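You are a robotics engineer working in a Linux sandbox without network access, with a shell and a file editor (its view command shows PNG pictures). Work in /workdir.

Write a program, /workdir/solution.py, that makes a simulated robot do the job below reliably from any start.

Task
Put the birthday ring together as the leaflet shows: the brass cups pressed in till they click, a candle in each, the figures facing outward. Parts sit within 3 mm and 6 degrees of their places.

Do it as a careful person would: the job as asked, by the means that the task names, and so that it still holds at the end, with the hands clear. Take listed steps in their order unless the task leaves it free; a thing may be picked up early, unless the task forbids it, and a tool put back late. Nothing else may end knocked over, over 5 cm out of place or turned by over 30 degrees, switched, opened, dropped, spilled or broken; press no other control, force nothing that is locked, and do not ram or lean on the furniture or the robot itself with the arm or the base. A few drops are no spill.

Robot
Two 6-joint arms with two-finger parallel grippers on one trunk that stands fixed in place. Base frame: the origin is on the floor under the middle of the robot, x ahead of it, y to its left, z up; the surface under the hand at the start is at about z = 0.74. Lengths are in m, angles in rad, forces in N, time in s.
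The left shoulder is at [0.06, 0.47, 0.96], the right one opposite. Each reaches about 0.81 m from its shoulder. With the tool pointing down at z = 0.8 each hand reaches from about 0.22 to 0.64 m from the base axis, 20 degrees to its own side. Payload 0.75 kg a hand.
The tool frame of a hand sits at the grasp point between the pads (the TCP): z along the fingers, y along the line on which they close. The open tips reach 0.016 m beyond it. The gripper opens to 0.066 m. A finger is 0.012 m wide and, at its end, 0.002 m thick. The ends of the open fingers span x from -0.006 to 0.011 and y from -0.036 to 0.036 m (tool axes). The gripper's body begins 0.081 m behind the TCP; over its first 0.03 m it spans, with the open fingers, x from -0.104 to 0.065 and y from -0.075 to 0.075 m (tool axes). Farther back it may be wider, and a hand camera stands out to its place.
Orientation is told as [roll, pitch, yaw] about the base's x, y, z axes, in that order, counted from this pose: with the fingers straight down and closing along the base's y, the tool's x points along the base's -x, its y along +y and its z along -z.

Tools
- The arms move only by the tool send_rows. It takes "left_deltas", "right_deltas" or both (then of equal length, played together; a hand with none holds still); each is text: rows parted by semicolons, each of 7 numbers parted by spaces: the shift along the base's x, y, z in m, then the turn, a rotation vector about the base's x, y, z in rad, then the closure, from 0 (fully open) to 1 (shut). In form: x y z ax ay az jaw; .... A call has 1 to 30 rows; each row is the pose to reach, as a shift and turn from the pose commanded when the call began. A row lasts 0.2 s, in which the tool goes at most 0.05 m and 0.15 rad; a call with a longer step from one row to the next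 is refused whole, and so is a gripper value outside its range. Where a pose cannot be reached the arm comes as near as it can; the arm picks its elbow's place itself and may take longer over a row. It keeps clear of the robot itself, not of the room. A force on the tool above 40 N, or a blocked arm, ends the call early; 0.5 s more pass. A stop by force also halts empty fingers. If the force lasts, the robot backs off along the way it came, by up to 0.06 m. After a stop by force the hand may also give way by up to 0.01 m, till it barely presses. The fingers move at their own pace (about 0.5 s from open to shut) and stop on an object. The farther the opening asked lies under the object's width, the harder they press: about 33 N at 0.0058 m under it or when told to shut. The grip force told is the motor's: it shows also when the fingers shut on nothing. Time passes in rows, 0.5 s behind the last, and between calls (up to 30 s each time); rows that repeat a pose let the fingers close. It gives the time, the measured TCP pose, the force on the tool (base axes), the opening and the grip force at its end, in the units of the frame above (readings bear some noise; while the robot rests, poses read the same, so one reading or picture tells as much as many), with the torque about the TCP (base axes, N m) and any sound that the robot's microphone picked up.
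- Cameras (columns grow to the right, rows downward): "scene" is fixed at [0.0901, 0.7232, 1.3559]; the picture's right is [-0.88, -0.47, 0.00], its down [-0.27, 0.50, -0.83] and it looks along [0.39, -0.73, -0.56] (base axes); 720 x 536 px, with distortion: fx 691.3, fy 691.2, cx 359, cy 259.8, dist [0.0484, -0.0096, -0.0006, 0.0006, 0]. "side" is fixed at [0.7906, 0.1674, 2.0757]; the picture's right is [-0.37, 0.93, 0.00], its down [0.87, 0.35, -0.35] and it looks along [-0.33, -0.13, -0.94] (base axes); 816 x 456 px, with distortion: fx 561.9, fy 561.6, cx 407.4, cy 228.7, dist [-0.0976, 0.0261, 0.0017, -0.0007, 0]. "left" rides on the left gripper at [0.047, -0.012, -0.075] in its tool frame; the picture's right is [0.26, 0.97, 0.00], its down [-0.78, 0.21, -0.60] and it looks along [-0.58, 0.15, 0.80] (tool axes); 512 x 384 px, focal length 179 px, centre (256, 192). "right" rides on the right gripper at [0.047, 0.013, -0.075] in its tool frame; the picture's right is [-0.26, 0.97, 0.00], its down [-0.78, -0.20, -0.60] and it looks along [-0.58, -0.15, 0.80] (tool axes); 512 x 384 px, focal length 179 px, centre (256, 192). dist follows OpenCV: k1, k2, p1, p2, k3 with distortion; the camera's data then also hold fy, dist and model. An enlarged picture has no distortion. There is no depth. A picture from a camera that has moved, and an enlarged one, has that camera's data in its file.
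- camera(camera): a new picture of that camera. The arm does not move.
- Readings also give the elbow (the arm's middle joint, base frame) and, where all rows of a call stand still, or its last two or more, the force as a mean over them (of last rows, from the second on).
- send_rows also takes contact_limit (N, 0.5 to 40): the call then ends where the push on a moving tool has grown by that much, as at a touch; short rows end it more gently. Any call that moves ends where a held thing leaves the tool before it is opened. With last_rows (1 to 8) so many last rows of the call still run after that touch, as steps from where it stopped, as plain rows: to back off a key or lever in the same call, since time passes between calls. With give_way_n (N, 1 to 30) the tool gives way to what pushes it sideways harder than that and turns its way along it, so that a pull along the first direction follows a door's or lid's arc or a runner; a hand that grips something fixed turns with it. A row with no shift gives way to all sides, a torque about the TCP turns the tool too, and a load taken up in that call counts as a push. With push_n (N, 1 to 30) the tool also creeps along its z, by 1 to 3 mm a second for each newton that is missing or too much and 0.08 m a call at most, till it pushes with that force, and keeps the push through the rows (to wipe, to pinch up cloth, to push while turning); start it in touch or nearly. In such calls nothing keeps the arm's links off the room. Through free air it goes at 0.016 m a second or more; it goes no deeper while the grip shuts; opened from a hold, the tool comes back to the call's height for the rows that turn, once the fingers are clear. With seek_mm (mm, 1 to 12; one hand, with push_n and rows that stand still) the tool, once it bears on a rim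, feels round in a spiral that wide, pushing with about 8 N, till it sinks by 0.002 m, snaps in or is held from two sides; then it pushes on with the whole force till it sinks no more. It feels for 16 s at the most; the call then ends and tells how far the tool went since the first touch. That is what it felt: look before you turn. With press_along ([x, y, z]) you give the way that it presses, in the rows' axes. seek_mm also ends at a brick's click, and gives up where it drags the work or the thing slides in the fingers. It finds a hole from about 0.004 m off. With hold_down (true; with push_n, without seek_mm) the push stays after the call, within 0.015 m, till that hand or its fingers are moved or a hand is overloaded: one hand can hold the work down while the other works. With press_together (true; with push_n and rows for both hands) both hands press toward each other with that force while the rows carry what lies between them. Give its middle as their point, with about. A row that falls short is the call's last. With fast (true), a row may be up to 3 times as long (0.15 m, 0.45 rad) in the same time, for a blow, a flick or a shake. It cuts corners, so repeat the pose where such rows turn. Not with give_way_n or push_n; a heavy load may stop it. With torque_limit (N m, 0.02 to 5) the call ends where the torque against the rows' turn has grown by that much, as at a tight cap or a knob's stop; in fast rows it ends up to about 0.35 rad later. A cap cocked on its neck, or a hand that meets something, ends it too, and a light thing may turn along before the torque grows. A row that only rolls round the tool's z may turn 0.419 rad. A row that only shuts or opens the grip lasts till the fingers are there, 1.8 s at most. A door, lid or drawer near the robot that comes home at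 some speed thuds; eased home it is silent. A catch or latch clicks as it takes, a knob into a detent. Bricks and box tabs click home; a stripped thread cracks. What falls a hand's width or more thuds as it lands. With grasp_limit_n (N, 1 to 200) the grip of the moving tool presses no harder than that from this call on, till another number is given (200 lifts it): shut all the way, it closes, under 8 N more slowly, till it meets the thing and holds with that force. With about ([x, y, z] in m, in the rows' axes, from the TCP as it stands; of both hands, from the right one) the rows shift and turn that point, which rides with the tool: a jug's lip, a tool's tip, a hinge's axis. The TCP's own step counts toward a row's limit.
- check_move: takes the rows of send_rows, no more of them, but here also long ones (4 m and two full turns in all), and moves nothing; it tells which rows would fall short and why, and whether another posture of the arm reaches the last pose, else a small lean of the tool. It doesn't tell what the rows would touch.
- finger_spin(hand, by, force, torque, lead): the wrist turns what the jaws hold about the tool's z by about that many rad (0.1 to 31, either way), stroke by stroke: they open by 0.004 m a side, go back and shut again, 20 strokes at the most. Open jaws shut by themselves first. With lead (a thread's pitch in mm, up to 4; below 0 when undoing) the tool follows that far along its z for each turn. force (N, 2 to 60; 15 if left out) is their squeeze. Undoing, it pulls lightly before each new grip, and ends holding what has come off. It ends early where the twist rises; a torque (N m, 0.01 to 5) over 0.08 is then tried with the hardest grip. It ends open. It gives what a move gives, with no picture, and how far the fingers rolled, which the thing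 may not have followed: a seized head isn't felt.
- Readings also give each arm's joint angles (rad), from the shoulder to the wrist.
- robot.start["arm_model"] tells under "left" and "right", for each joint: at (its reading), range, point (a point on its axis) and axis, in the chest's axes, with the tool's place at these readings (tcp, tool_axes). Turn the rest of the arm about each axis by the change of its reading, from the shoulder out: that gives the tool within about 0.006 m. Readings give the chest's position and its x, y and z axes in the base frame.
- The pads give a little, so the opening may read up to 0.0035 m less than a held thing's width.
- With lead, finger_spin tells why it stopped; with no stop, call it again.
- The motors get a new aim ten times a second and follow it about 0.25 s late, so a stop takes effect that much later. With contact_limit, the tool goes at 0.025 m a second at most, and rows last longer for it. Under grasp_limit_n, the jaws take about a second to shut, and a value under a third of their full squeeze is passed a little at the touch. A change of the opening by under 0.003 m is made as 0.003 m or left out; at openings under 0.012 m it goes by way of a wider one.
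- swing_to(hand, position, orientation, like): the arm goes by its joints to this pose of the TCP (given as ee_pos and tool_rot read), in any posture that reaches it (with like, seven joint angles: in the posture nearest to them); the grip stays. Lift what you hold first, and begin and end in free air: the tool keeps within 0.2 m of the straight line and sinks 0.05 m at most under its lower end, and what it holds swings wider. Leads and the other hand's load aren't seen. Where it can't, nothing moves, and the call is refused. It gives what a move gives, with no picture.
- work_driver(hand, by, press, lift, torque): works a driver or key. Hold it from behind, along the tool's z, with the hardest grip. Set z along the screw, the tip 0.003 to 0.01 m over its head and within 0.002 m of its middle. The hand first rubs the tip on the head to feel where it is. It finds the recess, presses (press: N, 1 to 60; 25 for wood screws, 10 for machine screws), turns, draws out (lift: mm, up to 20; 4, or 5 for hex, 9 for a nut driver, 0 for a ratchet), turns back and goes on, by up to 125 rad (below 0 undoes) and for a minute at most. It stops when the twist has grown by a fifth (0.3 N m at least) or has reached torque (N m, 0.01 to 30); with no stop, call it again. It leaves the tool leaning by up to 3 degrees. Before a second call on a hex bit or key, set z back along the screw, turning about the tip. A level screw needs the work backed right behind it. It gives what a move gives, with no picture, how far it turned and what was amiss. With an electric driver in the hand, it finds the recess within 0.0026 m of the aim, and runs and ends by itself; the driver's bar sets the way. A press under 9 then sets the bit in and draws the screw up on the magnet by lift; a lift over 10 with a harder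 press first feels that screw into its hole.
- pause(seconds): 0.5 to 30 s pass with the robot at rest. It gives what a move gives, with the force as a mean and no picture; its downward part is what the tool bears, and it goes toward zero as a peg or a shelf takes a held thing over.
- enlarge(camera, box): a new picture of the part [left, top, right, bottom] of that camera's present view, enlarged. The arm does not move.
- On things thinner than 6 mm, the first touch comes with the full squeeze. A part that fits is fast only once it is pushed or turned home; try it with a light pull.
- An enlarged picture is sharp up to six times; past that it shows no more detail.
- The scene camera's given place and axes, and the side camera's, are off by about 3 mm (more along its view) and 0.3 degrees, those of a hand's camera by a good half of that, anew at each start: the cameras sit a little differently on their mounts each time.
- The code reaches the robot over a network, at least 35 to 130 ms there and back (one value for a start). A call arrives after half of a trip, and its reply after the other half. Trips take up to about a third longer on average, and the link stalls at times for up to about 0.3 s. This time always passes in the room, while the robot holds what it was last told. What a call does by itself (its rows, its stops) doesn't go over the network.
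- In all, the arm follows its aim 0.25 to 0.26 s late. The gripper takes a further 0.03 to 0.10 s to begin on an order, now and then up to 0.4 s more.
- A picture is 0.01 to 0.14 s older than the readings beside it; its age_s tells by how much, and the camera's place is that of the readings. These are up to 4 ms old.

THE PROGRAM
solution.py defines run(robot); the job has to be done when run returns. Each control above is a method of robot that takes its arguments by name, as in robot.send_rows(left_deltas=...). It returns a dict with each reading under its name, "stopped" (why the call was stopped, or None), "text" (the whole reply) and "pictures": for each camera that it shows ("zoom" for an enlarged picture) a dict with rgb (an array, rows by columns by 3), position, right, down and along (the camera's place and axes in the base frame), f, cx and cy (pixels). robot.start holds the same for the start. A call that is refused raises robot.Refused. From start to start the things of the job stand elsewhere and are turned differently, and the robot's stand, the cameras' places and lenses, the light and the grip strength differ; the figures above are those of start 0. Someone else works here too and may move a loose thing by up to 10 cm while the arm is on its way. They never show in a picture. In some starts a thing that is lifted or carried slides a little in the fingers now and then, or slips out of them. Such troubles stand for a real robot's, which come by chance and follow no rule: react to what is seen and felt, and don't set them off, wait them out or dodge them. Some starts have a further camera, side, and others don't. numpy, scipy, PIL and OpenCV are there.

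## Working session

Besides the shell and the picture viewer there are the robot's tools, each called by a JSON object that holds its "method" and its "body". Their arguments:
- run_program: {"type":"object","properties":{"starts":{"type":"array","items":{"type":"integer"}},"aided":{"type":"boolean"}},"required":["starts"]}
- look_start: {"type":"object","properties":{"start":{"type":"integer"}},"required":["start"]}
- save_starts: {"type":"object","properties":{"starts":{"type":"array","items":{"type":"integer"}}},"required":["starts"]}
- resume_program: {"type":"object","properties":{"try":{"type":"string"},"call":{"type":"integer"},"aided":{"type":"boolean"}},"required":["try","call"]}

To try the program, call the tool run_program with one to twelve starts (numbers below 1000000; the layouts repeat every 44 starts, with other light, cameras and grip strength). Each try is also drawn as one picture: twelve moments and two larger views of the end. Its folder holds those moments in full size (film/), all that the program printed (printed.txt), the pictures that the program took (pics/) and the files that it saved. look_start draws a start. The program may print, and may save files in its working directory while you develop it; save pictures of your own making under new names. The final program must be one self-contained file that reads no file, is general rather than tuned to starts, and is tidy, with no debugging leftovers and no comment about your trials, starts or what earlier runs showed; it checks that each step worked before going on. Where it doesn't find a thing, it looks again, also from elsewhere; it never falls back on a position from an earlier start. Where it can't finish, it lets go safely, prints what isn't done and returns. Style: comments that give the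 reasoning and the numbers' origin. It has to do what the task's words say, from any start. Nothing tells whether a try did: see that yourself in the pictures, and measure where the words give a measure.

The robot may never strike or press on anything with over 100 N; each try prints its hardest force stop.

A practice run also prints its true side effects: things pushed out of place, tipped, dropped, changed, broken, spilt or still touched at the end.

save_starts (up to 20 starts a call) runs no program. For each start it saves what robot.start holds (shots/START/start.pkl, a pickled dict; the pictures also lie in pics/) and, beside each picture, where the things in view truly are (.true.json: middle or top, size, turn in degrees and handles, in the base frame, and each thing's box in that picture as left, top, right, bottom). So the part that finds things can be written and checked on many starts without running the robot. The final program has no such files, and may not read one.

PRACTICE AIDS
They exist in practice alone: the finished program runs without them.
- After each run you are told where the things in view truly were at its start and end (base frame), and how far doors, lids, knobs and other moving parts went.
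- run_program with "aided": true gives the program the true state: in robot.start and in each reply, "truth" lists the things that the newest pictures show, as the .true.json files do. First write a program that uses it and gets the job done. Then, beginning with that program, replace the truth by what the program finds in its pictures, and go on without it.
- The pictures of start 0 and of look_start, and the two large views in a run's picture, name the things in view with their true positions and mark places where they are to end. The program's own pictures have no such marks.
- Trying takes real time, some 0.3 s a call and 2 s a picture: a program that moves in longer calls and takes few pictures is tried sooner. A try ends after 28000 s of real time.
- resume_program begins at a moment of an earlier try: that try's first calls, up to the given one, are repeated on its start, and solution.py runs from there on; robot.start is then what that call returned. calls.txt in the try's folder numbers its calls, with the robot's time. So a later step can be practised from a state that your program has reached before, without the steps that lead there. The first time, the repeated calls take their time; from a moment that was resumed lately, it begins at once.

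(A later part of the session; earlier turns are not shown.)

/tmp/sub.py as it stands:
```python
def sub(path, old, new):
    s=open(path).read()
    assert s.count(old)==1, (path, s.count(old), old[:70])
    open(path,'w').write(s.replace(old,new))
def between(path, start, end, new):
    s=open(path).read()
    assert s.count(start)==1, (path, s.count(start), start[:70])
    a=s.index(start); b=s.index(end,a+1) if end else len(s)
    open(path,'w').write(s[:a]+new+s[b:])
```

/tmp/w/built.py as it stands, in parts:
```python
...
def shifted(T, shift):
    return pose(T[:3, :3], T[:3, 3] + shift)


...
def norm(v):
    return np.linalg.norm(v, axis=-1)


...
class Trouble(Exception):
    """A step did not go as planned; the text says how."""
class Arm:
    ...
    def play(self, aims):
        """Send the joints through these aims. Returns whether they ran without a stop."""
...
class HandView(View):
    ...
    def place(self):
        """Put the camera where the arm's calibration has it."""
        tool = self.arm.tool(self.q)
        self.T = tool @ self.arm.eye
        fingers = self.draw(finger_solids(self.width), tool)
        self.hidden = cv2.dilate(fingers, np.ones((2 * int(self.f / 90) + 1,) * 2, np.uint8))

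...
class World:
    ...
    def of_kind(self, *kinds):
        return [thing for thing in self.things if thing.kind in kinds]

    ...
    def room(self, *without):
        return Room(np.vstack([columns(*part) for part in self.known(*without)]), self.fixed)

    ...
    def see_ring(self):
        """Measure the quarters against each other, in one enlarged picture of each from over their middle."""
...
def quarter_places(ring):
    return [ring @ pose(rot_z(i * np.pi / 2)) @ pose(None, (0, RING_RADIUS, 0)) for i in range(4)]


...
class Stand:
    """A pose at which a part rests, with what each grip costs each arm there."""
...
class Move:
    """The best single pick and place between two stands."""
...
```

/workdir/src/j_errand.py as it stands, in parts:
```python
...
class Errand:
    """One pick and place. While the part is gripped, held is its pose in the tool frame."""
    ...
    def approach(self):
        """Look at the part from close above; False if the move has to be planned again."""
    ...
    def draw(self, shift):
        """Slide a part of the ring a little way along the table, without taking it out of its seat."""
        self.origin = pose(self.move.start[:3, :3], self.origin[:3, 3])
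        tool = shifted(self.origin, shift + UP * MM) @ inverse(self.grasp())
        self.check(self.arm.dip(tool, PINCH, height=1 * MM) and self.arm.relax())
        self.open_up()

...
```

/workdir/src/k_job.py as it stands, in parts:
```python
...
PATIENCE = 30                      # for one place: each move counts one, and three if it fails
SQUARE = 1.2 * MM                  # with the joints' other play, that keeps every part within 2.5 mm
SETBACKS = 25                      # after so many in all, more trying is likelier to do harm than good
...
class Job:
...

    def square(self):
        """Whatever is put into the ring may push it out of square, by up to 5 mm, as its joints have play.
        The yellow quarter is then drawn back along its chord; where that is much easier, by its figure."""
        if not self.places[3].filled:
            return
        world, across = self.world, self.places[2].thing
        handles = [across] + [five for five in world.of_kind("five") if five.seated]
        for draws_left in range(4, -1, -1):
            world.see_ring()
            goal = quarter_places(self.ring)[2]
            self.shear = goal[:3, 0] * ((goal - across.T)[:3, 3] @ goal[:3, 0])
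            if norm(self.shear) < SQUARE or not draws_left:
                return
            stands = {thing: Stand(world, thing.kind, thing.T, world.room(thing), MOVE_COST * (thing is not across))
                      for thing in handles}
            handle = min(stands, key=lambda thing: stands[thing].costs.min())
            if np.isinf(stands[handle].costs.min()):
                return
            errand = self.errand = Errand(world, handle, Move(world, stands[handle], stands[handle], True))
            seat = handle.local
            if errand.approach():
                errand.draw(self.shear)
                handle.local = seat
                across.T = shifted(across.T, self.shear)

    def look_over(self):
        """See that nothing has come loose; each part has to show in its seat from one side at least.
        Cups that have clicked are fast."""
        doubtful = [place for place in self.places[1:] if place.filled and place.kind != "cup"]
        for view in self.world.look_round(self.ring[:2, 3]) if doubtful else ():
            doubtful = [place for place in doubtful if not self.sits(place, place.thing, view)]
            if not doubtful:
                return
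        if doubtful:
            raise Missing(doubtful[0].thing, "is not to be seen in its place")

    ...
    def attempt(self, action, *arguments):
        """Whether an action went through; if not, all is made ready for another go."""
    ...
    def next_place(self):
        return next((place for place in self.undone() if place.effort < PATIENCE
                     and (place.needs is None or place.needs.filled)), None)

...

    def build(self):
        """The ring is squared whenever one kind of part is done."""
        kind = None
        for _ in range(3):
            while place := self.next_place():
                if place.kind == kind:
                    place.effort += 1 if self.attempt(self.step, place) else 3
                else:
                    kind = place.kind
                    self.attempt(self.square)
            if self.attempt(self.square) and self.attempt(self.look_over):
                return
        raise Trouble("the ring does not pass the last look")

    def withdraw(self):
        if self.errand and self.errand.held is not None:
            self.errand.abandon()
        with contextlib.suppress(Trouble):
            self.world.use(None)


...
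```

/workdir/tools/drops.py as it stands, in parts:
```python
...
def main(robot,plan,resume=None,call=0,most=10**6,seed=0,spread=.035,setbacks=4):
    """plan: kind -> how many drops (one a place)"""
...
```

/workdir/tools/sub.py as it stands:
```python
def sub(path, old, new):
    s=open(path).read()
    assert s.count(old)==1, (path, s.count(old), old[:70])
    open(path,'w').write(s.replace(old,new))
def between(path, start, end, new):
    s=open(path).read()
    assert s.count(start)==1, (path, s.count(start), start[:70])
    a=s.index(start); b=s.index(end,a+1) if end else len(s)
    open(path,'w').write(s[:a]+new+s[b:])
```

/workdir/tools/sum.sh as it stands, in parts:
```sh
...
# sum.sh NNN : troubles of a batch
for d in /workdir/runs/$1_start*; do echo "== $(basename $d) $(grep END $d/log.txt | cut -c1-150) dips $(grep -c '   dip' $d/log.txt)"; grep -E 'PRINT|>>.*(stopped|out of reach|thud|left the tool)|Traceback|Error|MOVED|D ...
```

```bash
cd /workdir && python3 - <<'E'
import sys; sys.path[:0]=['tools']
from sub import sub,between
p='src/k_job.py'
between(p,'    def square(self):','    def look_over(self):','''    def square(self):
        """Whatever is put into the ring may push it out of square, by up to 5 mm, as its joints have play.
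        The yellow quarter is then drawn back along its chord; once candles stand round it, by its figure."""
        if not self.places[3].filled:
            return
        world, across = self.world, self.places[2].thing
        handle = next((five for five in world.of_kind("five") if five.seated), across)
        for draws_left in range(4, -1, -1):
            world.see_ring()
            goal = quarter_places(self.ring)[2]
            self.shear = goal[:3, 0] * ((goal - across.T)[:3, 3] @ goal[:3, 0])
            stand = Stand(world, handle.kind, handle.T, world.room(handle))
            if norm(self.shear) < SQUARE or not draws_left or np.isinf(stand.costs.min()):
                return
            errand = self.errand = Errand(world, handle, Move(world, stand, stand, True))
            seat = handle.local
            if errand.approach():
                # The hand breaks loose from its friction with a jerk, and so goes a fifth too far.
                errand.draw(0.8 * self.shear)
                handle.local = seat
                across.T = shifted(across.T, self.shear)

''')
between(p,'    def build(self):','    def withdraw(self):','''    def build(self):
        """The ring is squared when it has been closed, and again when it is full."""
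        for _ in range(3):
            while place := self.next_place():
                place.effort += 1 if self.attempt(self.step, place) else 3
                if place is self.places[3]:
                    self.attempt(self.square)
            if self.attempt(self.square) and self.attempt(self.look_over):
                return
        raise Trouble("the ring does not pass the last look")

''')
sub(p,'SQUARE = 1.2 * MM ','SQUARE = 1.5 * MM ')
E
sed -n '/def square/,/def look_over/p;/def build/,/def withdraw/p' src/k_job.py
cat > solution.py <<'E'
import sys; sys.path[:0]=['/workdir/tools']
import drops
def run(robot): drops.main(robot,dict(green=1,yellow=1,red=1,five=1,flower=1,heart=1,candle=3),most=2000)
E
```

```text
    def square(self):
        """Whatever is put into the ring may push it out of square, by up to 5 mm, as its joints have play.
        The yellow quarter is then drawn back along its chord; once candles stand round it, by its figure."""
        if not self.places[3].filled:
            return
        world, across = self.world, self.places[2].thing
        handle = next((five for five in world.of_kind("five") if five.seated), across)
        for draws_left in range(4, -1, -1):
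            world.see_ring()
            goal = quarter_places(self.ring)[2]
            self.shear = goal[:3, 0] * ((goal - across.T)[:3, 3] @ goal[:3, 0])
            stand = Stand(world, handle.kind, handle.T, world.room(handle))
            if norm(self.shear) < SQUARE or not draws_left or np.isinf(stand.costs.min()):
                return
            errand = self.errand = Errand(world, handle, Move(world, stand, stand, True))
            seat = handle.local
            if errand.approach():
                # The hand breaks loose from its friction with a jerk, and so goes a fifth too far.
                errand.draw(0.8 * self.shear)
                handle.local = seat
                across.T = shifted(across.T, self.shear)

    def look_over(self):
    def build(self):
        """The ring is squared when it has been closed, and again when it is full."""
        for _ in range(3):
            while place := self.next_place():
                place.effort += 1 if self.attempt(self.step, place) else 3
                if place is self.places[3]:
                    self.attempt(self.square)
            if self.attempt(self.square) and self.attempt(self.look_over):
                return
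        raise Trouble("the ring does not pass the last look")

    def withdraw(self):
```

```bash
cd /workdir && sed -i 's/# The hand breaks loose from its friction with a jerk, and so goes a fifth too far./# A draw comes out a fifth too long on average, and scatters by a millimetre./' src/k_job.py && grep -n "a fifth" src/k_job.py
```

```text
220:                # A draw comes out a fifth too long on average, and scatters by a millimetre.
```

{"method": "run_program", "body": {"starts": [2,5,9,12,20,33], "aided": true}}

```text
start 2: the program ran to its end; ended at 1032 s after 670 calls; force stops 0; side effects: none; picture: runs/057_start2/film.png
truly, at the start (base frame, m): ring quarter middle [0.488, 0.066, 0.749], turned 72.0 degrees; ring quarter middle [0.489, 0.255, 0.749], turned -99.0 degrees; ring quarter middle [0.261, 0.211, 0.749], turned -95.0 degrees; ring quarter middle [0.356, 0.298, 0.749], turned 87.0 degrees; birthday candle middle [0.513, -0.056, 0.785], turned 171.0 degrees; birthday candle middle [0.506, -0.095, 0.785], turned 171.0 degrees; birthday candle middle [0.5, -0.133, 0.785], turned 171.0 degrees; birthday candle middle [0.494, -0.172, 0.785], turned 171.0 degrees; birthday candle middle [0.488, -0.21, 0.785], turned 171.0 degrees; heart figure middle [0.233, -0.234, 0.764], turned 130.0 degrees; flower figure middle [0.3, 0.083, 0.768], turned 138.0 degrees; five figure middle [0.253, -0.061, 0.771], turned 129.0 degrees; brass candle cup middle [0.39, 0.141, 0.752], turned -30.0 degrees; brass candle cup middle [0.399, -0.017, 0.752], turned 20.0 degrees; brass candle cup middle [0.29, -0.236, 0.752], turned -57.0 degrees; brass candle cup middle [0.332, -0.102, 0.752], turned -81.0 degrees
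truly, at the end (base frame, m): ring quarter middle [0.257, -0.012, 0.749], turned 119.0 degrees; ring quarter middle [0.358, -0.041, 0.749], turned -151.0 degrees; ring quarter middle [0.387, 0.06, 0.749], turned -61.0 degrees; ring quarter middle [0.287, 0.088, 0.749], turned 29.0 degrees; birthday candle middle [0.255, 0.041, 0.798], turned 179.0 degrees; birthday candle middle [0.506, -0.095, 0.785], turned 171.0 degrees; birthday candle middle [0.5, -0.134, 0.785], turned 171.0 degrees; birthday candle middle [0.494, -0.172, 0.785], turned 171.0 degrees; birthday candle middle [0.487, -0.211, 0.785], turned 171.0 degrees; heart figure middle [0.233, -0.234, 0.764], turned 130.0 degrees; flower figure middle [0.444, 0.137, 0.768], turned 134.0 degrees; five figure middle [0.355, 0.181, 0.771], turned -45.0 degrees; brass candle cup middle [0.374, 0.089, 0.761], turned -90.0 degrees; brass candle cup middle [0.331, -0.058, 0.761], turned 29.0 degrees; brass candle cup middle [0.386, -0.027, 0.761], turned -34.0 degrees; brass candle cup middle [0.24, 0.015, 0.761], turned -103.0 degrees

start 5: the program ran to its end; ended at 2605 s after 1516 calls; force stops 0; side effects: none; picture: runs/057_start5/film.png
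truly, at the start (base frame, m): ring quarter middle [0.539, 0.066, 0.749], turned -88.0 degrees; ring quarter middle [0.55, 0.373, 0.749], turned -177.0 degrees; ring quarter middle [0.339, 0.066, 0.749], turned 6.0 degrees; ring quarter middle [0.386, 0.228, 0.749], turned -114.0 degrees; birthday candle middle [0.544, -0.059, 0.785], turned -166.0 degrees; birthday candle middle [0.553, -0.097, 0.785], turned -166.0 degrees; birthday candle middle [0.562, -0.135, 0.785], turned -166.0 degrees; birthday candle middle [0.572, -0.173, 0.785], turned -166.0 degrees; birthday candle middle [0.581, -0.211, 0.785], turned -166.0 degrees; heart figure middle [0.314, -0.225, 0.764], turned -34.0 degrees; flower figure middle [0.538, 0.212, 0.768], turned 70.0 degrees; five figure middle [0.656, -0.218, 0.771], turned 66.0 degrees; brass candle cup middle [0.33, -0.139, 0.752], turned 41.0 degrees; brass candle cup middle [0.283, 0.158, 0.752], turned 93.0 degrees; brass candle cup middle [0.399, -0.069, 0.752], turned 8.0 degrees; brass candle cup middle [0.272, -0.108, 0.752], turned -110.0 degrees
truly, at the end (base frame, m): ring quarter middle [0.414, 0.0, 0.749], turned -120.0 degrees; ring quarter middle [0.389, 0.102, 0.749], turned -31.0 degrees; ring quarter middle [0.288, 0.077, 0.749], turned 59.0 degrees; ring quarter middle [0.313, -0.025, 0.749], turned 148.0 degrees; birthday candle middle [0.4, -0.028, 0.798], turned -116.0 degrees; birthday candle middle [0.417, 0.088, 0.798], turned 78.0 degrees; birthday candle middle [0.363, 0.121, 0.798], turned 69.0 degrees; birthday candle middle [0.269, 0.051, 0.798], turned -83.0 degrees; birthday candle middle [0.285, -0.01, 0.798], turned -127.0 degrees; heart figure middle [0.304, -0.125, 0.755], turned 97.0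 degrees; flower figure middle [0.432, 0.026, 0.775], turned 82.0 degrees; five figure middle [0.302, 0.105, 0.778], turned -143.0 degrees; brass candle cup middle [0.4, -0.028, 0.761], turned 29.0 degrees; brass candle cup middle [0.417, 0.088, 0.761], turned 105.0 degrees; brass candle cup middle [0.285, -0.01, 0.761], turned 44.0 degrees; brass candle cup middle [0.363, 0.121, 0.761], turned 109.0 degrees

start 9: the program ran to its end; ended at 1761 s after 996 calls; force stops 0; side effects: none; picture: runs/057_start9/film.png
truly, at the start (base frame, m): ring quarter middle [0.469, -0.008, 0.749], turned -79.0 degrees; ring quarter middle [0.471, 0.202, 0.749], turned 100.0 degrees; ring quarter middle [0.311, 0.176, 0.749], turned -173.0 degrees; ring quarter middle [0.329, 0.025, 0.749], turned 172.0 degrees; birthday candle middle [0.515, -0.153, 0.785], turned 180.0 degrees; birthday candle middle [0.515, -0.192, 0.785], turned 180.0 degrees; birthday candle middle [0.514, -0.231, 0.785], turned 180.0 degrees; birthday candle middle [0.514, -0.27, 0.785], turned 180.0 degrees; birthday candle middle [0.514, -0.309, 0.785], turned 180.0 degrees; heart figure middle [0.324, -0.302, 0.764], turned -12.0 degrees; flower figure middle [0.318, -0.068, 0.768], turned 75.0 degrees; five figure middle [0.328, -0.249, 0.771], turned -169.0 degrees; brass candle cup middle [0.229, -0.267, 0.752], turned -141.0 degrees; brass candle cup middle [0.42, -0.361, 0.752], turned 17.0 degrees; brass candle cup middle [0.344, -0.193, 0.752], turned 0.0 degrees; brass candle cup middle [0.716, -0.271, 0.752], turned -49.0 degrees
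truly, at the end (base frame, m): ring quarter middle [0.397, -0.049, 0.749], turned -120.0 degrees; ring quarter middle [0.372, 0.053, 0.749], turned -31.0 degrees; ring quarter middle [0.271, 0.028, 0.749], turned 60.0 degrees; ring quarter middle [0.297, -0.074, 0.749], turned 149.0 degrees; birthday candle middle [0.384, -0.077, 0.798], turned 153.0 degrees; birthday candle middle [0.4, 0.039, 0.798], turned -65.0 degrees; birthday candle middle [0.346, 0.072, 0.798], turned -103.0 degrees; birthday candle middle [0.253, 0.002, 0.798], turned 157.0 degrees; birthday candle middle [0.269, -0.059, 0.798], turned -127.0 degrees; heart figure middle [0.322, -0.092, 0.771], turned -9.0 degrees; flower figure middle [0.416, -0.023, 0.775], turned -98.0 degrees; five figure middle [0.285, 0.056, 0.778], turned -143.0 degrees; brass candle cup middle [0.346, 0.072, 0.761], turned 148.0 degrees; brass candle cup middle [0.253, 0.002, 0.761], turned 160.0 degrees; brass candle cup middle [0.384, -0.077, 0.761], turned 8.0 degrees; brass candle cup middle [0.269, -0.059, 0.761], turned 91.0 degrees
undone 0

start 12: the program ran to its end; ended at 1636 s after 956 calls; force stops 0; side effects: none; picture: runs/057_start12/film.png
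truly, at the start (base frame, m): ring quarter middle [0.528, 0.057, 0.749], turned 179.0 degrees; ring quarter middle [0.544, 0.19, 0.749], turned -82.0 degrees; ring quarter middle [0.318, 0.266, 0.749], turned -90.0 degrees; ring quarter middle [0.416, 0.246, 0.749], turned -94.0 degrees; birthday candle middle [0.576, -0.063, 0.785], turned 174.0 degrees; birthday candle middle [0.572, -0.102, 0.785], turned 174.0 degrees; birthday candle middle [0.568, -0.14, 0.785], turned 174.0 degrees; birthday candle middle [0.564, -0.179, 0.785], turned 174.0 degrees; birthday candle middle [0.56, -0.218, 0.785], turned 174.0 degrees; heart figure middle [0.32, -0.265, 0.764], turned 137.0 degrees; flower figure middle [0.351, -0.152, 0.768], turned 48.0 degrees; five figure middle [0.413, 0.043, 0.771], turned 60.0 degrees; brass candle cup middle [0.274, -0.19, 0.752], turned 54.0 degrees; brass candle cup middle [0.274, -0.081, 0.752], turned -29.0 degrees; brass candle cup middle [0.363, -0.094, 0.752], turned 108.0 degrees; brass candle cup middle [0.496, -0.061, 0.752], turned -55.0 degrees
truly, at the end (base frame, m): ring quarter middle [0.357, -0.038, 0.749], turned -180.0 degrees; ring quarter middle [0.431, 0.036, 0.749], turned -90.0 degrees; ring quarter middle [0.356, 0.11, 0.749], turned 0.0 degrees; ring quarter middle [0.282, 0.035, 0.749], turned 90.0 degrees; birthday candle middle [0.325, -0.04, 0.798], turned 41.0 degrees; birthday candle middle [0.433, 0.005, 0.798], turned 1.0 degrees; birthday candle middle [0.433, 0.068, 0.798], turned -154.0 degrees; birthday candle middle [0.325, 0.112, 0.798], turned -86.0 degrees; birthday candle middle [0.28, 0.066, 0.798], turned -162.0 degrees; heart figure middle [0.28, 0.003, 0.771], turned -67.0 degrees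; flower figure middle [0.388, -0.04, 0.775], turned -158.0 degrees; five figure middle [0.388, 0.112, 0.778], turned 157.0 degrees; brass candle cup middle [0.325, 0.112, 0.761], turned -106.0 degrees; brass candle cup middle [0.433, 0.068, 0.761], turned 104.0 degrees; brass candle cup middle [0.325, -0.04, 0.761], turned 72.0 degrees; brass candle cup middle [0.433, 0.004, 0.761], turned -53.0 degrees
undone 0

start 20: the program ran to its end; ended at 665 s after 389 calls; force stops 0; side effects: none; picture: runs/057_start20/film.png
truly, at the start (base frame, m): ring quarter middle [0.465, 0.082, 0.749], turned 21.0 degrees; ring quarter middle [0.484, 0.302, 0.749], turned 83.0 degrees; ring quarter middle [0.288, 0.289, 0.749], turned 107.0 degrees; ring quarter middle [0.272, 0.079, 0.749], turned 135.0 degrees; birthday candle middle [0.486, -0.126, 0.785], turned -167.0 degrees; birthday candle middle [0.495, -0.164, 0.785], turned -167.0 degrees; birthday candle middle [0.504, -0.202, 0.785], turned -167.0 degrees; birthday candle middle [0.513, -0.24, 0.785], turned -167.0 degrees; birthday candle middle [0.522, -0.278, 0.785], turned -167.0 degrees; heart figure middle [0.241, -0.204, 0.764], turned -58.0 degrees; flower figure middle [0.398, 0.184, 0.768], turned -105.0 degrees; five figure middle [0.543, -0.004, 0.771], turned -156.0 degrees; brass candle cup middle [0.365, -0.201, 0.752], turned 32.0 degrees; brass candle cup middle [0.347, -0.128, 0.752], turned 41.0 degrees; brass candle cup middle [0.507, -0.063, 0.752], turned -178.0 degrees; brass candle cup middle [0.634, -0.197, 0.752], turned -73.0 degrees
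truly, at the end (base frame, m): ring quarter middle [0.379, 0.08, 0.749], turned -61.0 degrees; ring quarter middle [0.279, 0.11, 0.749], turned 28.0 degrees; ring quarter middle [0.251, 0.01, 0.749], turned 119.0 degrees; ring quarter middle [0.348, -0.013, 0.767], turned -151.0 degrees; birthday candle middle [0.486, -0.126, 0.785], turned -167.0 degrees; birthday candle middle [0.495, -0.164, 0.785], turned -167.0 degrees; birthday candle middle [0.504, -0.202, 0.785], turned -167.0 degrees; birthday candle middle [0.513, -0.24, 0.785], turned -167.0 degrees; birthday candle middle [0.522, -0.278, 0.785], turned -167.0 degrees; heart figure middle [0.241, -0.204, 0.764], turned -58.0 degrees; flower figure middle [0.398, 0.184, 0.768], turned -105.0 degrees; five figure middle [0.543, -0.004, 0.771], turned -156.0 degrees; brass candle cup middle [0.365, -0.201, 0.752], turned 32.0 degrees; brass candle cup middle [0.347, -0.128, 0.752], turned 41.0 degrees; brass candle cup middle [0.507, -0.063, 0.752], turned -178.0 degrees; brass candle cup middle [0.634, -0.197, 0.752], turned -73.0 degrees

start 33: the program ran to its end; ended at 2400 s after 1318 calls; force stops 0; side effects: none; picture: runs/057_start33/film.png
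truly, at the start (base frame, m): ring quarter middle [0.415, -0.036, 0.749], turned 45.0 degrees; ring quarter middle [0.499, 0.125, 0.749], turned -23.0 degrees; ring quarter middle [0.323, 0.166, 0.749], turned -105.0 degrees; ring quarter middle [0.432, 0.288, 0.749], turned -81.0 degrees; birthday candle middle [0.569, -0.128, 0.785], turned 167.0 degrees; birthday candle middle [0.561, -0.166, 0.785], turned 167.0 degrees; birthday candle middle [0.552, -0.204, 0.785], turned 167.0 degrees; birthday candle middle [0.543, -0.242, 0.785], turned 167.0 degrees; birthday candle middle [0.534, -0.28, 0.785], turned 167.0 degrees; heart figure middle [0.286, -0.025, 0.764], turned -95.0 degrees; flower figure middle [0.36, -0.226, 0.768], turned -126.0 degrees; five figure middle [0.377, -0.327, 0.771], turned 114.0 degrees; brass candle cup middle [0.374, -0.166, 0.752], turned -69.0 degrees; brass candle cup middle [0.237, -0.013, 0.752], turned -24.0 degrees; brass candle cup middle [0.272, -0.161, 0.752], turned -13.0 degrees; brass candle cup middle [0.289, -0.239, 0.752], turned 87.0 degrees
truly, at the end (base frame, m): ring quarter middle [0.447, -0.064, 0.749], turned -120.0 degrees; ring quarter middle [0.418, 0.035, 0.749], turned -28.0 degrees; ring quarter middle [0.316, 0.006, 0.749], turned 60.0 degrees; ring quarter middle [0.346, -0.093, 0.749], turned 152.0 degrees; birthday candle middle [0.433, -0.093, 0.798], turned 153.0 degrees; birthday candle middle [0.317, -0.081, 0.798], turned 97.0 degrees; birthday candle middle [0.447, 0.023, 0.798], turned -114.0 degrees; birthday candle middle [0.391, 0.052, 0.798], turned -83.0 degrees; birthday candle middle [0.299, -0.02, 0.798], turned -161.0 degrees; heart figure middle [0.372, -0.11, 0.771],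 turned -5.0 degrees; flower figure middle [0.465, -0.038, 0.775], turned -98.0 degrees; five figure middle [0.33, 0.035, 0.778], turned -143.0 degrees; brass candle cup middle [0.316, -0.08, 0.761], turned -82.0 degrees; brass candle cup middle [0.447, 0.023, 0.761], turned 135.0 degrees; brass candle cup middle [0.391, 0.052, 0.761], turned -91.0 degrees; brass candle cup middle [0.299, -0.02, 0.761], turned 93.0 degrees
undone 0
```

```bash
cd /workdir && for d in runs/057_start*; do echo "== $d"; grep -E "^DROP|truth|spot|PRINT|Traceback" $d/log.txt | sed 's/PRINT Looking again, since/  !/' | cut -c1-150; done
```

```text
== runs/057_start12
DROP green call 127 at [441.2  38.8 786.8]
  ! the green quarter slipped out of the fingers.
   truth ([0.356, -0.035, 0.749], 0, -180.0) ([0.457, 0.029, 0.749], 0, -87.0) ([0.318, 0.266, 0.749], 0, -90.0) ([0.416, 0.246, 0.749], 0, -94.0)
   spot True [460.3  30.1 749.6] tilt 0
DROP OK the green quarter setbacks 1
DROP yellow call 179 at [351.6 141.5 785. ]
  ! the yellow quarter slipped out of the fingers.
   truth ([0.355, -0.034, 0.749], 0, -179.0) ([0.429, 0.04, 0.749], 0, -90.0) ([0.375, 0.142, 0.749], 0, 1.0) ([0.416, 0.247, 0.749], 0, -94.0)
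   spot True [378.4 149.5 749.6] tilt 0
DROP OK the yellow quarter setbacks 1
DROP red call 227 at [281.2  57.8 786.5]
  ! the red quarter slipped out of the fingers.
   truth ([0.355, -0.034, 0.749], 0, -179.0) ([0.429, 0.04, 0.749], 0, -90.0) ([0.356, 0.114, 0.749], 0, 0.0) ([0.317, 0.037, 0.767], 0, 90.0)
   spot True [315.   45.4 761.7] tilt 4
DROP OK the red quarter setbacks 1
DROP candle call 473 at [333.  -34.5 803.6]
  ! the candle slipped out of the fingers.
   truth ([0.306, -0.038, 0.798], 0, 59.0)
   spot True [307.1 -35.5 786.5] tilt 0
DROP OK a candle in the blue quarter setbacks 1
DROP candle call 537 at [415.4  14.3 807.8]
  ! the candle slipped out of the fingers.
   truth ([0.494, -0.063, 0.746], 90, -179.0)
   spot True [492.1 -58.6 745.7] tilt 91
DROP OK a candle in the green quarter setbacks 1
DROP candle call 589 at [404.3  81.  806.3]
  ! the candle slipped out of the fingers.
   truth ([0.435, 0.085, 0.798], 0, -148.0)
   spot True [436.5  90.  797.7] tilt 1
DROP OK a candle in the green quarter setbacks 1
DROP five call 699 at [372.5 114.9 777.3]
  ! the five slipped out of the fingers.
   truth ([0.37, 0.085, 0.761], 115, -166.0)
   spot True [373.1  79.7 756.1] tilt 111
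  ! no hand can bring the five to its place.
DROP OK a five in the yellow quarter setbacks 2
DROP flower call 840 at [390.7 -72.5 788. ]
  ! the flower slipped out of the fingers.
   truth ([0.428, -0.119, 0.749], 97, 24.0)
   spot True [ 431.8 -121.4  746.3] tilt 99
DROP OK a flower in the blue quarter setbacks 1
DROP heart call 907 at [284.6   5.7 789.7]
  ! the heart slipped out of the fingers.
   truth ([0.29, 0.032, 0.782], 0, -68.0)
   spot True [289.8  36.  791.7] tilt 0
== runs/057_start2
DROP green call 164 at [359.7 -52.6 783.7]
  ! the green quarter slipped out of the fingers.
   truth ([0.259, -0.01, 0.749], 0, 120.0) ([0.368, -0.021, 0.757], 13, -143.0) ([0.261, 0.211, 0.749], 0, -95.0) ([0.356, 0.298, 0.749], 0, 87.0)
   spot True [366.1 -24.1 754.8] tilt 13
DROP OK the green quarter setbacks 1
  ! the yellow quarter is not where it was.
   truth ([0.258, -0.011, 0.749], 0, 119.0) ([0.358, -0.039, 0.749], 0, -150.0) ([0.257, 0.288, 0.749], 0, -97.0) ([0.356, 0.298, 0.749], 0, 87.0)
   spot True [256.6 284.5 749.8] tilt 0
DROP yellow call 257 at [392.2  78.3 796.9]
  ! the yellow quarter slipped out of the fingers.
   truth ([0.258, -0.011, 0.749], 0, 119.0) ([0.358, -0.039, 0.749], 0, -150.0) ([0.37, 0.085, 0.749], 0, -18.0) ([0.356, 0.298, 0.749], 0, 87.0)
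   spot True [371.3  87.3 749.6] tilt 0
DROP OK the yellow quarter setbacks 1
DROP red call 311 at [277.5  89.1 770.5]
  ! the red quarter slipped out of the fingers.
   truth ([0.258, -0.011, 0.749], 0, 119.0) ([0.359, -0.041, 0.749], 0, -152.0) ([0.388, 0.059, 0.749], 0, -60.0) ([0.314, 0.087, 0.76], 14, 34.0)
   spot True [313.3  93.8 758.2] tilt 9
DROP OK the red quarter setbacks 1
  ! the cup is not where it was.
   truth ([0.382, 0.15, 0.75], 82, -10.0)
   spot True [378.8 150.5 748.3] tilt 82
DROP candle call 584 at [239.8  15.6 794.5]
  ! the candle slipped out of the fingers.
   truth ([0.254, 0.044, 0.798], 0, 178.0)
   spot True [252.9  46.4 797.3] tilt 1
  ! the candle cannot be made out in the fingers.
  ! the candle cannot be made out in the fingers.
  ! the candle cannot be made out in the fingers.
  ! the candle cannot be made out in the fingers.
DROP FAIL a candle in the blue quarter
== runs/057_start20
DROP green call 108 at [273.1 107.  788.9]
  ! the green quarter slipped out of the fingers.
   truth ([0.379, 0.079, 0.749], 0, -61.0) ([0.269, 0.07, 0.749], 0, 31.0) ([0.288, 0.289, 0.749], 0, 107.0) ([0.335, -0.409, 0.749], 0, 179.0)
   spot True [264.2  76.5 749.6] tilt 0
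DROP OK the green quarter setbacks 1
DROP yellow call 158 at [262.6  21.3 780.6]
  ! the yellow quarter slipped out of the fingers.
   truth ([0.379, 0.08, 0.749], 0, -61.0) ([0.279, 0.109, 0.749], 0, 29.0) ([0.289, -0.002, 0.749], 0, 120.0) ([0.335, -0.409, 0.749], 0, 179.0)
   spot True [279.1   0.3 749.7] tilt 0
DROP OK the yellow quarter setbacks 1
DROP red call 211 at [345.3 -47.  787.6]
  ! the red quarter slipped out of the fingers.
   truth ([0.379, 0.08, 0.749], 0, -61.0) ([0.279, 0.11, 0.749], 0, 28.0) ([0.251, 0.01, 0.749], 0, 119.0) ([0.347, -0.012, 0.767], 0, -151.0)
   spot False [342.3 -72.2 797.4] tilt 0
   truth ([0.379, 0.08, 0.749], 0, -61.0) ([0.279, 0.11, 0.749], 0, 28.0) ([0.251, 0.01, 0.749], 0, 119.0) ([0.347, -0.012, 0.767], 0, -151.0)
   spot False [342.3 -72.2 797.4] tilt 0
  ! the red quarter cannot be made out in the fingers.
  ! the red quarter cannot be made out in the fingers.
  ! the red quarter cannot be made out in the fingers.
  ! the red quarter cannot be made out in the fingers.
DROP FAIL the red quarter
== runs/057_start33
DROP green call 114 at [415.6  50.2 775.5]
  ! the green quarter slipped out of the fingers.
   truth ([0.443, -0.065, 0.749], 0, -119.0) ([0.427, 0.059, 0.749], 0, -35.0) ([0.323, 0.166, 0.749], 0, -105.0) ([0.432, 0.288, 0.749], 0, -81.0)
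   spot True [435.2  63.3 749.8] tilt 0
DROP OK the green quarter setbacks 1
DROP yellow call 163 at [326.7   4.6 796.7]
  ! the yellow quarter slipped out of the fingers.
   truth ([0.443, -0.067, 0.749], 0, -121.0) ([0.417, 0.033, 0.749], 0, -30.0) ([0.317, -0.037, 0.749], 0, 53.0) ([0.432, 0.288, 0.749], 0, -81.0)
   spot True [319.7 -27.4 749.8] tilt 0
DROP OK the yellow quarter setbacks 1
DROP red call 214 at [333.5 -78.2 781. ]
  ! the red quarter slipped out of the fingers.
   truth ([0.443, -0.068, 0.749], 0, -121.0) ([0.417, 0.033, 0.749], 0, -30.0) ([0.316, 0.007, 0.749], 0, 60.0) ([0.354, -0.101, 0.763], 29, 146.0)
   spot True [352.4 -98.8 757.4] tilt 27
  ! no hand can bring the red quarter to its place.
  ! no hand can bring the red quarter to its place.
DROP OK the red quarter setbacks 3
DROP candle call 592 at [427.5 -80.2 810.1]
  ! the candle slipped out of the fingers.
   truth ([0.447, -0.066, 0.798], 0, 142.0)
   spot True [451.2 -62.6 796.5] tilt 1
DROP OK a candle in the blue quarter setbacks 1
DROP candle call 641 at [461.4  -2.5 795.7]
  ! the candle slipped out of the fingers.
   truth ([0.47, 0.0, 0.764], 90, 113.0)
   spot True [ 570.9 -207.5  786. ] tilt 14
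DROP OK a candle in the green quarter setbacks 1
  ! the candle is not where it was.
   truth ([0.472, 0.002, 0.764], 90, 114.0)
   spot False [ 570.9 -207.5  786. ] tilt 14
   truth ([0.472, 0.002, 0.764], 90, 114.0)
   spot False [ 570.9 -207.5  786. ] tilt 14
DROP candle call 785 at [403.9  51.1 808.7]
  ! the candle slipped out of the fingers.
   truth ([0.373, 0.065, 0.798], 0, -80.0)
   spot True [376.8  67.6 799. ] tilt 0
DROP OK a candle in the green quarter setbacks 1
  ! no hand can bring the candle to its place.
  ! no hand can bring the candle to its place.
DROP five call 1013 at [330.7  20.9 785.3]
  ! the five slipped out of the fingers.
   truth ([0.354, -0.039, 0.749], 96, 178.0)
   spot True [356.6 -44.7 747.1] tilt 98
DROP OK a five in the yellow quarter setbacks 1
DROP flower call 1122 at [466.  -39.1 794.8]
  ! the flower slipped out of the fingers.
   truth ([0.364, -0.016, 0.749], 97, -74.0)
   spot True [360.7 -14.9 745.3] tilt 97
DROP OK a flower in the blue quarter setbacks 1
DROP heart call 1230 at [ 391.  -116.1  783. ]
  ! the heart slipped out of the fingers.
   truth ([0.409, -0.216, 0.75], 99, 168.0)
   spot True [ 409.6 -222.7  746.1] tilt 99
  ! the heart cannot be made out in the fingers.
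   truth ([0.41, -0.224, 0.75], 99, -175.0)
   spot True [ 412.6 -228.4  746.5] tilt 99
== runs/057_start5
DROP green call 130 at [393.4 111.  797.7]
  ! the green quarter slipped out of the fingers.
   truth ([0.413, -0.001, 0.749], 0, -120.0) ([0.415, 0.115, 0.749], 0, -32.0) ([0.384, 0.395, 0.749], 0, -136.0) ([0.386, 0.228, 0.749], 0, -114.0)
   spot True [413.1 123.1 749.7] tilt 0
DROP OK the green quarter setbacks 1
DROP yellow call 178 at [298.3  93.3 796.1]
  ! the yellow quarter slipped out of the fingers.
   truth ([0.413, 0.0, 0.749], 0, -119.0) ([0.386, 0.101, 0.749], 0, -30.0) ([0.34, 0.089, 0.765], 15, 59.0) ([0.386, 0.228, 0.749], 0, -114.0)
   spot True [333.1  99.4 767.6] tilt 15
DROP OK the yellow quarter setbacks 1
DROP red call 226 at [292.1  -6.5 788.5]
  ! the red quarter slipped out of the fingers.
   truth ([0.413, 0.0, 0.749], 0, -120.0) ([0.387, 0.102, 0.749], 0, -31.0) ([0.286, 0.075, 0.749], 0, 60.0) ([0.33, -0.003, 0.767], 0, 150.0)
   spot False [261.6  -4.9 798.5] tilt 0
   truth ([0.413, 0.0, 0.749], 0, -120.0) ([0.387, 0.102, 0.749], 0, -31.0) ([0.286, 0.075, 0.749], 0, 60.0) ([0.33, -0.003, 0.767], 0, 150.0)
   spot False [261.6  -4.9 798.5] tilt 0
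DROP OK the red quarter setbacks 1
DROP candle call 534 at [393.7 -18.6 803.5]
  ! the candle slipped out of the fingers.
   truth ([0.419, -0.003, 0.798], 0, -112.0) ([0.553, -0.097, 0.785], 0, -166.0) ([0.562, -0.135, 0.785], 0, -166.0) ([0.571, -0.173, 0.785], 0, -166.
   spot True [414.2   4.3 797.2] tilt 0
DROP OK a candle in the blue quarter setbacks 1
DROP candle call 583 at [382.2  83.3 785.1]
  ! the candle slipped out of the fingers.
   truth ([0.362, 0.037, 0.746], 90, -69.0)
   spot True [355.3  44.4 745.7] tilt 91
DROP OK a candle in the green quarter setbacks 1
DROP candle call 635 at [361.3 108.  800.2]
  ! the candle slipped out of the fingers.
   truth ([0.321, 0.169, 0.754], 105, 140.0)
   spot True [316.6 173.1 753.9] tilt 73
DROP OK a candle in the green quarter setbacks 1
DROP five call 785 at [275.  134.4 780.5]
  ! the five slipped out of the fingers.
   truth ([0.312, 0.126, 0.789], 0, -142.0)
   spot True [305.9 132.2 798.3] tilt 0
DROP OK a five in the yellow quarter setbacks 1
DROP flower call 845 at [442.2  35.5 774.7]
  ! the flower slipped out of the fingers.
   truth ([0.429, 0.004, 0.786], 0, 82.0)
   spot True [424.7  10.9 793.4] tilt 0
DROP OK a flower in the blue quarter setbacks 1
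DROP heart call 900 at [312.7 -30.6 792.4]
  ! the heart slipped out of the fingers.
   truth ([0.304, -0.125, 0.755], 69, 97.0)
   spot False [321.8  -3.6 824.3] tilt 1
   truth ([0.304, -0.125, 0.755], 69, 97.0)
   spot False [321.8  -3.6 824.3] tilt 1
  ! no heart is to be seen.
  ! no heart is to be seen.
  ! the heart is not where it was.
   truth ([0.304, -0.125, 0.755], 69, 97.0)
   spot False [ 299.1 -119.4  770.7] tilt 36
   truth ([0.304, -0.125, 0.755], 69, 97.0)
   spot False [ 299.1 -119.4  770.7] tilt 36
  ! no heart is to be seen.
DROP FAIL a heart in the red quarter
== runs/057_start9
DROP green call 139 at [339.7  53.5 780.9]
  ! the green quarter slipped out of the fingers.
   truth ([0.395, -0.05, 0.749], 0, -120.0) ([0.315, 0.012, 0.749], 0, -46.0) ([0.311, 0.176, 0.749], 0, -173.0) ([0.4, 0.299, 0.749], 0, -135.0)
   spot True [320.4   9.1 749.7] tilt 0
DROP OK the green quarter setbacks 1
DROP yellow call 187 at [299.7  19.6 788.9]
  ! the yellow quarter slipped out of the fingers.
   truth ([0.394, -0.048, 0.749], 0, -119.0) ([0.367, 0.053, 0.749], 0, -31.0) ([0.333, 0.036, 0.765], 14, 56.0) ([0.4, 0.299, 0.749], 0, -135.0)
   spot True [332.4  37.8 765.9] tilt 14
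DROP OK the yellow quarter setbacks 1
DROP red call 241 at [290.5 -60.6 797. ]
  ! the red quarter slipped out of the fingers.
   truth ([0.394, -0.048, 0.749], 0, -119.0) ([0.367, 0.054, 0.749], 0, -31.0) ([0.266, 0.028, 0.749], 0, 59.0) ([0.287, -0.023, 0.763], 13, 149.0)
   spot True [282.3 -25.7 765.4] tilt 13
DROP OK the red quarter setbacks 1
DROP candle call 473 at [371.4 -78.1 811.8]
  ! the candle slipped out of the fingers.
   truth ([0.369, -0.049, 0.78], 0, 143.0)
   spot True [369.6 -51.8 786. ] tilt 1
DROP OK a candle in the blue quarter setbacks 1
DROP candle call 529 at [393.8  12.2 800.4]
  ! the candle slipped out of the fingers.
   truth ([0.424, 0.019, 0.798], 0, -57.0)
   spot True [425.1  17.  799. ] tilt 1
DROP OK a candle in the green quarter setbacks 1
DROP candle call 589 at [354.6  61.4 795.7]
  ! the candle slipped out of the fingers.
   truth ([0.369, 0.039, 0.798], 1, -53.0)
   spot True [370.6  36.6 786.1] tilt 0
DROP OK a candle in the green quarter setbacks 1
DROP five call 695 at [265.2  56.9 775.2]
  ! the five slipped out of the fingers.
   truth ([0.227, 0.093, 0.749], 96, -171.0)
   spot True [227.6 102.8 749.9] tilt 95
DROP OK a five in the yellow quarter setbacks 1
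DROP flower call 797 at [428.  -28.3 779. ]
  ! the flower slipped out of the fingers.
   truth ([0.355, -0.026, 0.749], 97, 162.0)
   spot True [352.5 -35.  746.4] tilt 95
  ! no hand can bring the flower to its place.
DROP OK a flower in the blue quarter setbacks 2
DROP heart call 950 at [ 306.7 -107.3  787.7]
  ! the heart slipped out of the fingers.
   truth ([0.317, -0.075, 0.782], 0, -10.0)
   spot True [316.4 -78.7 791.7] tilt 0
```

```bash
cd /workdir; sed -n '/DROP candle/,$p' runs/057_start2/log.txt | cut -c1-220 | head -50; ls runs/057_start2/s*.pkl runs/057_start20/s*.pkl runs/057_start5/s*.pkl | tr '\n' ' '
```

```text
DROP candle call 584 at [239.8  15.6 794.5]
PRINT Looking again, since the candle slipped out of the fingers.
GIVE UP holds False w 20.5
FIND AGAIN candle call 586
   truth ([0.254, 0.044, 0.798], 0, 178.0)
   find candle 3 [98 88 0.253,0.047,0.756 t1] [54 2 0.376,0.036,0.758 t0]
   spot True [252.9  46.4 797.3] tilt 1
STEP call 601 t 954 a candle in the blue quarter ring [323.2  26.5] 120
  pick candle left lean 0 w 12.0 final True  [253.2  46.6] -> [241.8  16.5] elbow 1.57 1.44 
   fit o92 candle 0.88/73 [-1.4 -0.6  0.   1.   3.6 -3.1]
   fit o93 candle 0.47/76 [-0.  -0.4 -0.1 -8.9  0.6 -0.1]
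     refit o94 candle 0.55/62 [  2.9  -4.5  -0.1 -91.9 -55.3  -1. ]
PRINT Looking again, since the candle cannot be made out in the fingers.
GIVE UP holds True w 10.5
   fit o95 candle 0.52/77 [-0.1 -0.3 -0.1 -7.7  1.7 -0.1]
     refit o96 candle 0.58/59 [   2.3   -6.2    0.3 -112.1  -42.8   -0.4]
   dip 3 calls [-0.4  0.8 -3.   3.9  2.7 -0.6] F [-3.9, 7.9, 1.2]
   sink 3 calls, to seat 11.0 went [  1.5  -2.2 -11.8  -4.1  -0.5  -0.1] F [-3.3, 7.4, 14.8]
   let go, moved since grasp [ 0.6 -2.5  0.1 -8.3  4.1 -3.3]
STEP call 619 t 978 a candle in the blue quarter ring [323.2  26.5] 120
  pick candle left lean 0 w 12.0 final True  [251.6  45.9] -> [241.8  16.5] elbow 1.56 1.44 
   fit o97 candle 0.85/74 [ 0.1 -0.8  0.   1.3  2.3  0.6]
   fit o98 candle 0.53/79 [-0.1 -0.  -0.3 -1.2 -1.   0.1]
PRINT Looking again, since the candle cannot be made out in the fingers.
GIVE UP holds True w 10.5
   fit o99 candle 0.51/78 [-0.  -0.1 -0.3 -0.7 -1.   0.1]
   dip 2 calls [-0.2  0.6 -3.   1.5  0.8  0.1] F [-2.6, 6.4, 2.1]
   sink 3 calls, to seat 11.0 went [  1.9  -3.5 -11.8 -12.5  -3.9  -0.5] F [-3.1, 5.5, 13.3]
   let go, moved since grasp [  1.7  -3.4   0.  -10.8  -2.   -0.3]
STEP call 636 t 996 a candle in the blue quarter ring [323.2  26.5] 120
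  pick candle left lean 0 w 12.0 final True  [251.8  45. ] -> [241.8  16.5] elbow 1.56 1.44 
   fit o100 candle 0.87/76 [ 0.5 -2.3  0.1  4.2  1.5  2.3]
   fit o101 candle 0.50/76 [ -0.   -0.2  -0.4 -11.9  -3.2  -0.1]
PRINT Looking again, since the candle cannot be made out in the fingers.
GIVE UP holds True w 10.5
   fit o102 candle 0.51/76 [ -0.   -0.1  -0.4 -11.1  -2.7  -0. ]
   dip 2 calls [-0.4  0.2 -3.  -0.5  4.1 -0.9] F [-2.0, 5.9, 2.5]
   sink 3 calls, to seat 11.0 went [  1.2  -3.6 -11.3  -8.3  -3.9  -1.2] F [-1.8, 1.4, 14.8]
   let go, moved since grasp [ -0.1  -3.3   0.2 -12.1  -0.  -11.4]
STEP call 653 t 1014 a candle in the blue quarter ring [323.2  26.5] 120
  pick candle left lean 0 w 12.0 final True  [252.3  42.5] -> [241.8  16.5] elbow 1.54 1.44 
   fit o103 candle 0.89/74 [-0.2 -1.   0.   3.5 -2.6  0.7]
   fit o104 candle 0.50/78 [-0.1  0.5 -0.5 -3.1 -2.9  0.1]
PRINT Looking again, since the candle cannot be made out in the fingers.
GIVE UP holds True w 10.5
   fit o105 candle 0.52/77 [-0.   0.4 -0.5 -4.2 -4.4  0. ]
   dip 2 calls [-0.5  1.2 -3.6  9.4  2.5  0.5] F [-7.0, 14.4, 1.0]
   sink 3 calls, to seat 10.4 went [  1.4  -2.9 -11.   -8.3  -4.   -1.2] F [-2.8, 7.7, 14.5]
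   let go, moved since grasp [ 0.8 -2.4  0.1  7.7 -2.7  9.7]
DROP FAIL a candle in the blue quarter
runs/057_start2/s181.pkl runs/057_start2/s245.pkl runs/057_start2/s272.pkl runs/057_start2/s330.pkl runs/057_start2/s448.pkl runs/057_start2/s601.pkl runs/057_start2/sv181.pkl runs/057_start2/sv245.pkl runs/057_start2/sv272.pkl runs/057_start2/sv330.pkl runs/057_start2/sv448.pkl runs/057_start2/sv601.pkl runs/057_start20/s125.pkl runs/057_start20/s178.pkl runs/057_start20/s228.pkl runs/057_start20/s240.pkl runs/057_start20/sv125.pkl runs/057_start20/sv178.pkl runs/057_start20/sv228.pkl runs/057_start20/sv240.pkl runs/057_start5/s1256.pkl runs/057_start5/s1270.pkl runs/057_start5/s146.pkl runs/057_start5/s194.pkl runs/057_start5/s243.pkl runs/057_start5/s255.pkl runs/057_start5/s552.pkl runs/057_start5/s601.pkl runs/057_start5/s653.pkl runs/057_start5/s804.pkl runs/057_start5/s862.pkl runs/057_start5/s917.pkl runs/057_start5/s930.pkl runs/057_start5/sv1256.pkl runs/057_start5/sv1270.pkl runs/057_start5/sv146.pkl runs/057_start5/sv194.pkl runs/057_start5/sv243.pkl runs/057_start5/sv255.pkl runs/057_start5/sv552.pkl runs/057_start5/sv601.pkl runs/057_start5/sv653.pkl runs/057_start5/sv804.pkl runs/057_start5/sv862.pkl runs/057_start5/sv917.pkl runs/057_start5/sv930.pkl 
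```

```bash
cd /workdir && sed -n '/DROP red/,$p' runs/057_start20/log.txt | cut -c1-220 | head -40; sed -n '/DROP heart/,$p' runs/057_start5/log.txt | grep -v "find \(blue\|green\|yellow\|red\)" | cut -c1-220 | head -30
```

```text
DROP red call 211 at [345.3 -47.  787.6]
PRINT Looking again, since the red quarter slipped out of the fingers.
GIVE UP holds False w 54.9
FIND AGAIN red quarter call 213
   truth ([0.379, 0.08, 0.749], 0, -61.0) ([0.279, 0.11, 0.749], 0, 28.0) ([0.251, 0.01, 0.749], 0, 119.0) ([0.347, -0.012, 0.767], 0, -151.0)
   find red 3 [94 38 0.348,-0.015,0.746 t10] [55 12 0.277,-0.031,0.758 t0] [46 8 0.405,0.026,0.740 t0]
   spot False [342.3 -72.2 797.4] tilt 0
   truth ([0.379, 0.08, 0.749], 0, -61.0) ([0.279, 0.11, 0.749], 0, 28.0) ([0.251, 0.01, 0.749], 0, 119.0) ([0.347, -0.012, 0.767], 0, -151.0)
   find red 6 [95 53 0.366,-0.000,0.758 t0] [56 12 0.276,-0.032,0.758 t0] [48 11 0.400,0.028,0.740 t0]
   spot False [342.3 -72.2 797.4] tilt 0
   find blue 18 [94 82 0.380,0.087,0.740 t0]
   find green 18 [99 84 0.268,0.119,0.740 t0] [69 28 0.753,-0.415,0.740 t0] [57 26 0.745,-0.367,0.740 t0]
   find yellow 18 [92 77 0.238,0.007,0.740 t0] [48 18 0.210,0.076,0.740 t0]
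   find red 18 [92 53 0.366,0.001,0.758 t0] [54 16 0.278,-0.031,0.758 t0] [46 15 0.402,0.028,0.758 t0]
   find five 18 [100 84 0.537,0.002,0.740 t0]
   find flower 18 [99 97 0.390,0.187,0.740 t0] [51 28 0.478,0.510,0.740 t0]
   find heart 18 [99 93 0.238,-0.203,0.740 t0]
   find cup 18 [98 100 0.631,-0.190,0.740 t0] [98 100 0.362,-0.198,0.740 t0] [97 100 0.502,-0.057,0.740 t0] [98 97 0.420,-0.030,0.740 t0] [87 100 0.343,-0.125,0.740 t0] [93 72 0.569,-0.510,0.765 t180] [92 66 0.556,-0.452
   find candle 18 [99 99 0.520,-0.272,0.744 t1] [99 99 0.510,-0.235,0.744 t0] [97 100 0.493,-0.159,0.744 t1] [99 96 0.483,-0.122,0.744 t1] [99 96 0.502,-0.198,0.743 t1] [56 26 0.498,-0.222,0.746 t90] [48 30 0.604,0.209,0
SURVEY red 0.366,0.001 y-131; five 0.537,0.002 y24; flower 0.390,0.187 y76; heart 0.238,-0.203 y124; cup 0.631,-0.190; cup 0.362,-0.198; cup 0.502,-0.057; cup 0.420,-0.030; cup 0.343,-0.125; candle 0.520,-0.272; candle 0
  misfit the green quarter 1.2 mm 0.3 deg
  misfit the yellow quarter 0.5 mm 0.5 deg
STEP call 303 t 536 the red quarter ring [308.5  48.5] -60
  pick red right lean -8 w 44.0 final True  [366.5   0.7] -> [350.  -22.5] elbow 1.16 1.33 
   fit o25 red 0.56/278 [ 0.6 -0.5 -0.  -0.1  0.1 11.1]
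     refit o26 red 0.63/266 [ -2.8  -3.7  -0.   -0.1   0.1 -47.2]
  replan
STEP call 307 t 573 the red quarter ring [308.5  48.5] -60
  pick red right lean -8 w 44.0 final True  [363.7  -3.1] -> [350.  -22.5] elbow 1.19 1.33 
   fit o27 red 0.62/276 [-0.2  0.  -0.  -0.1  0.1  0.5]
   fit o28 red 0.54/222 [ 0.3 -0.4  0.3 -3.8  2.9  0.8]
PRINT Looking again, since the red quarter cannot be made out in the fingers.
GIVE UP holds True w 44.8
   fit o29 red 0.54/224 [ 0.3 -0.4  0.3 -3.7  2.8  1. ]
   dip 3 calls [ 0.6 -0.7 -1.8 -2.9 -3.9  0.9] F [-0.5, -1.6, 4.6]
   sink 3 calls, to seat 13.2 went [  0.5   0.9 -13.8   4.4  -1.    2.6] F [-9.1, -14.2, 13.0]
   let go, moved since grasp [ 1.6  0.8 -0.1 -1.8 -5.1  4.3]
  misfit the green quarter 1.2 mm 0.3 deg
  misfit the yellow quarter 0.5 mm 0.5 deg
STEP call 325 t 594 the red quarter ring [308.5  48.5] -60
DROP heart call 900 at [312.7 -30.6 792.4]
PRINT Looking again, since the heart slipped out of the fingers.
GIVE UP holds False w 21.2
FIND AGAIN heart call 902
   truth ([0.304, -0.125, 0.755], 69, 97.0)
   find heart 3 [84 35 0.344,-0.142,0.753 t97] [67 42 0.266,-0.158,0.753 t97]
   spot False [321.8  -3.6 824.3] tilt 1
   truth ([0.304, -0.125, 0.755], 69, 97.0)
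   find heart 6 [87 24 0.299,-0.123,0.740 t0]
   spot False [321.8  -3.6 824.3] tilt 1
   find heart 18 [83 42 0.300,-0.107,0.743 t27]
   find heart 36 [85 17 0.333,-0.132,0.753 t97]
SURVEY 
STEP call 1054 t 1787 a heart in the red quarter ring [345.4  47. ] -120
PRINT Looking again, since no heart is to be seen.
   find heart 18 [83 44 0.297,-0.110,0.741 t28]
   find heart 36 [83 39 0.298,-0.107,0.743 t31]
SURVEY 
STEP call 1176 t 2001 a heart in the red quarter ring [345.7  46.7] -121
PRINT Looking again, since no heart is to be seen.
   find heart 18 [85 54 0.297,-0.100,0.743 t36]
SURVEY heart 0.297,-0.100 y95 LYING
STEP call 1237 t 2113 a heart in the red quarter ring [345.9  46.8] -121
  pick heart right lean 8 w 12.0 final True  [297.2 -99.9] -> [333.1 -36.6] elbow 2.07 1.22 LYING
   fit o129 heart 0.49/158 [  2.3  -2.6  -0.4 -83.   26.9 -14.1]
PRINT Looking again, since the heart is not where it was.
GIVE UP holds False w 26.1
FIND AGAIN heart call 1242
   truth ([0.304, -0.125, 0.755], 69, 97.0)
   find heart 3 [85 22 0.298,-0.126,0.740 t0]
```

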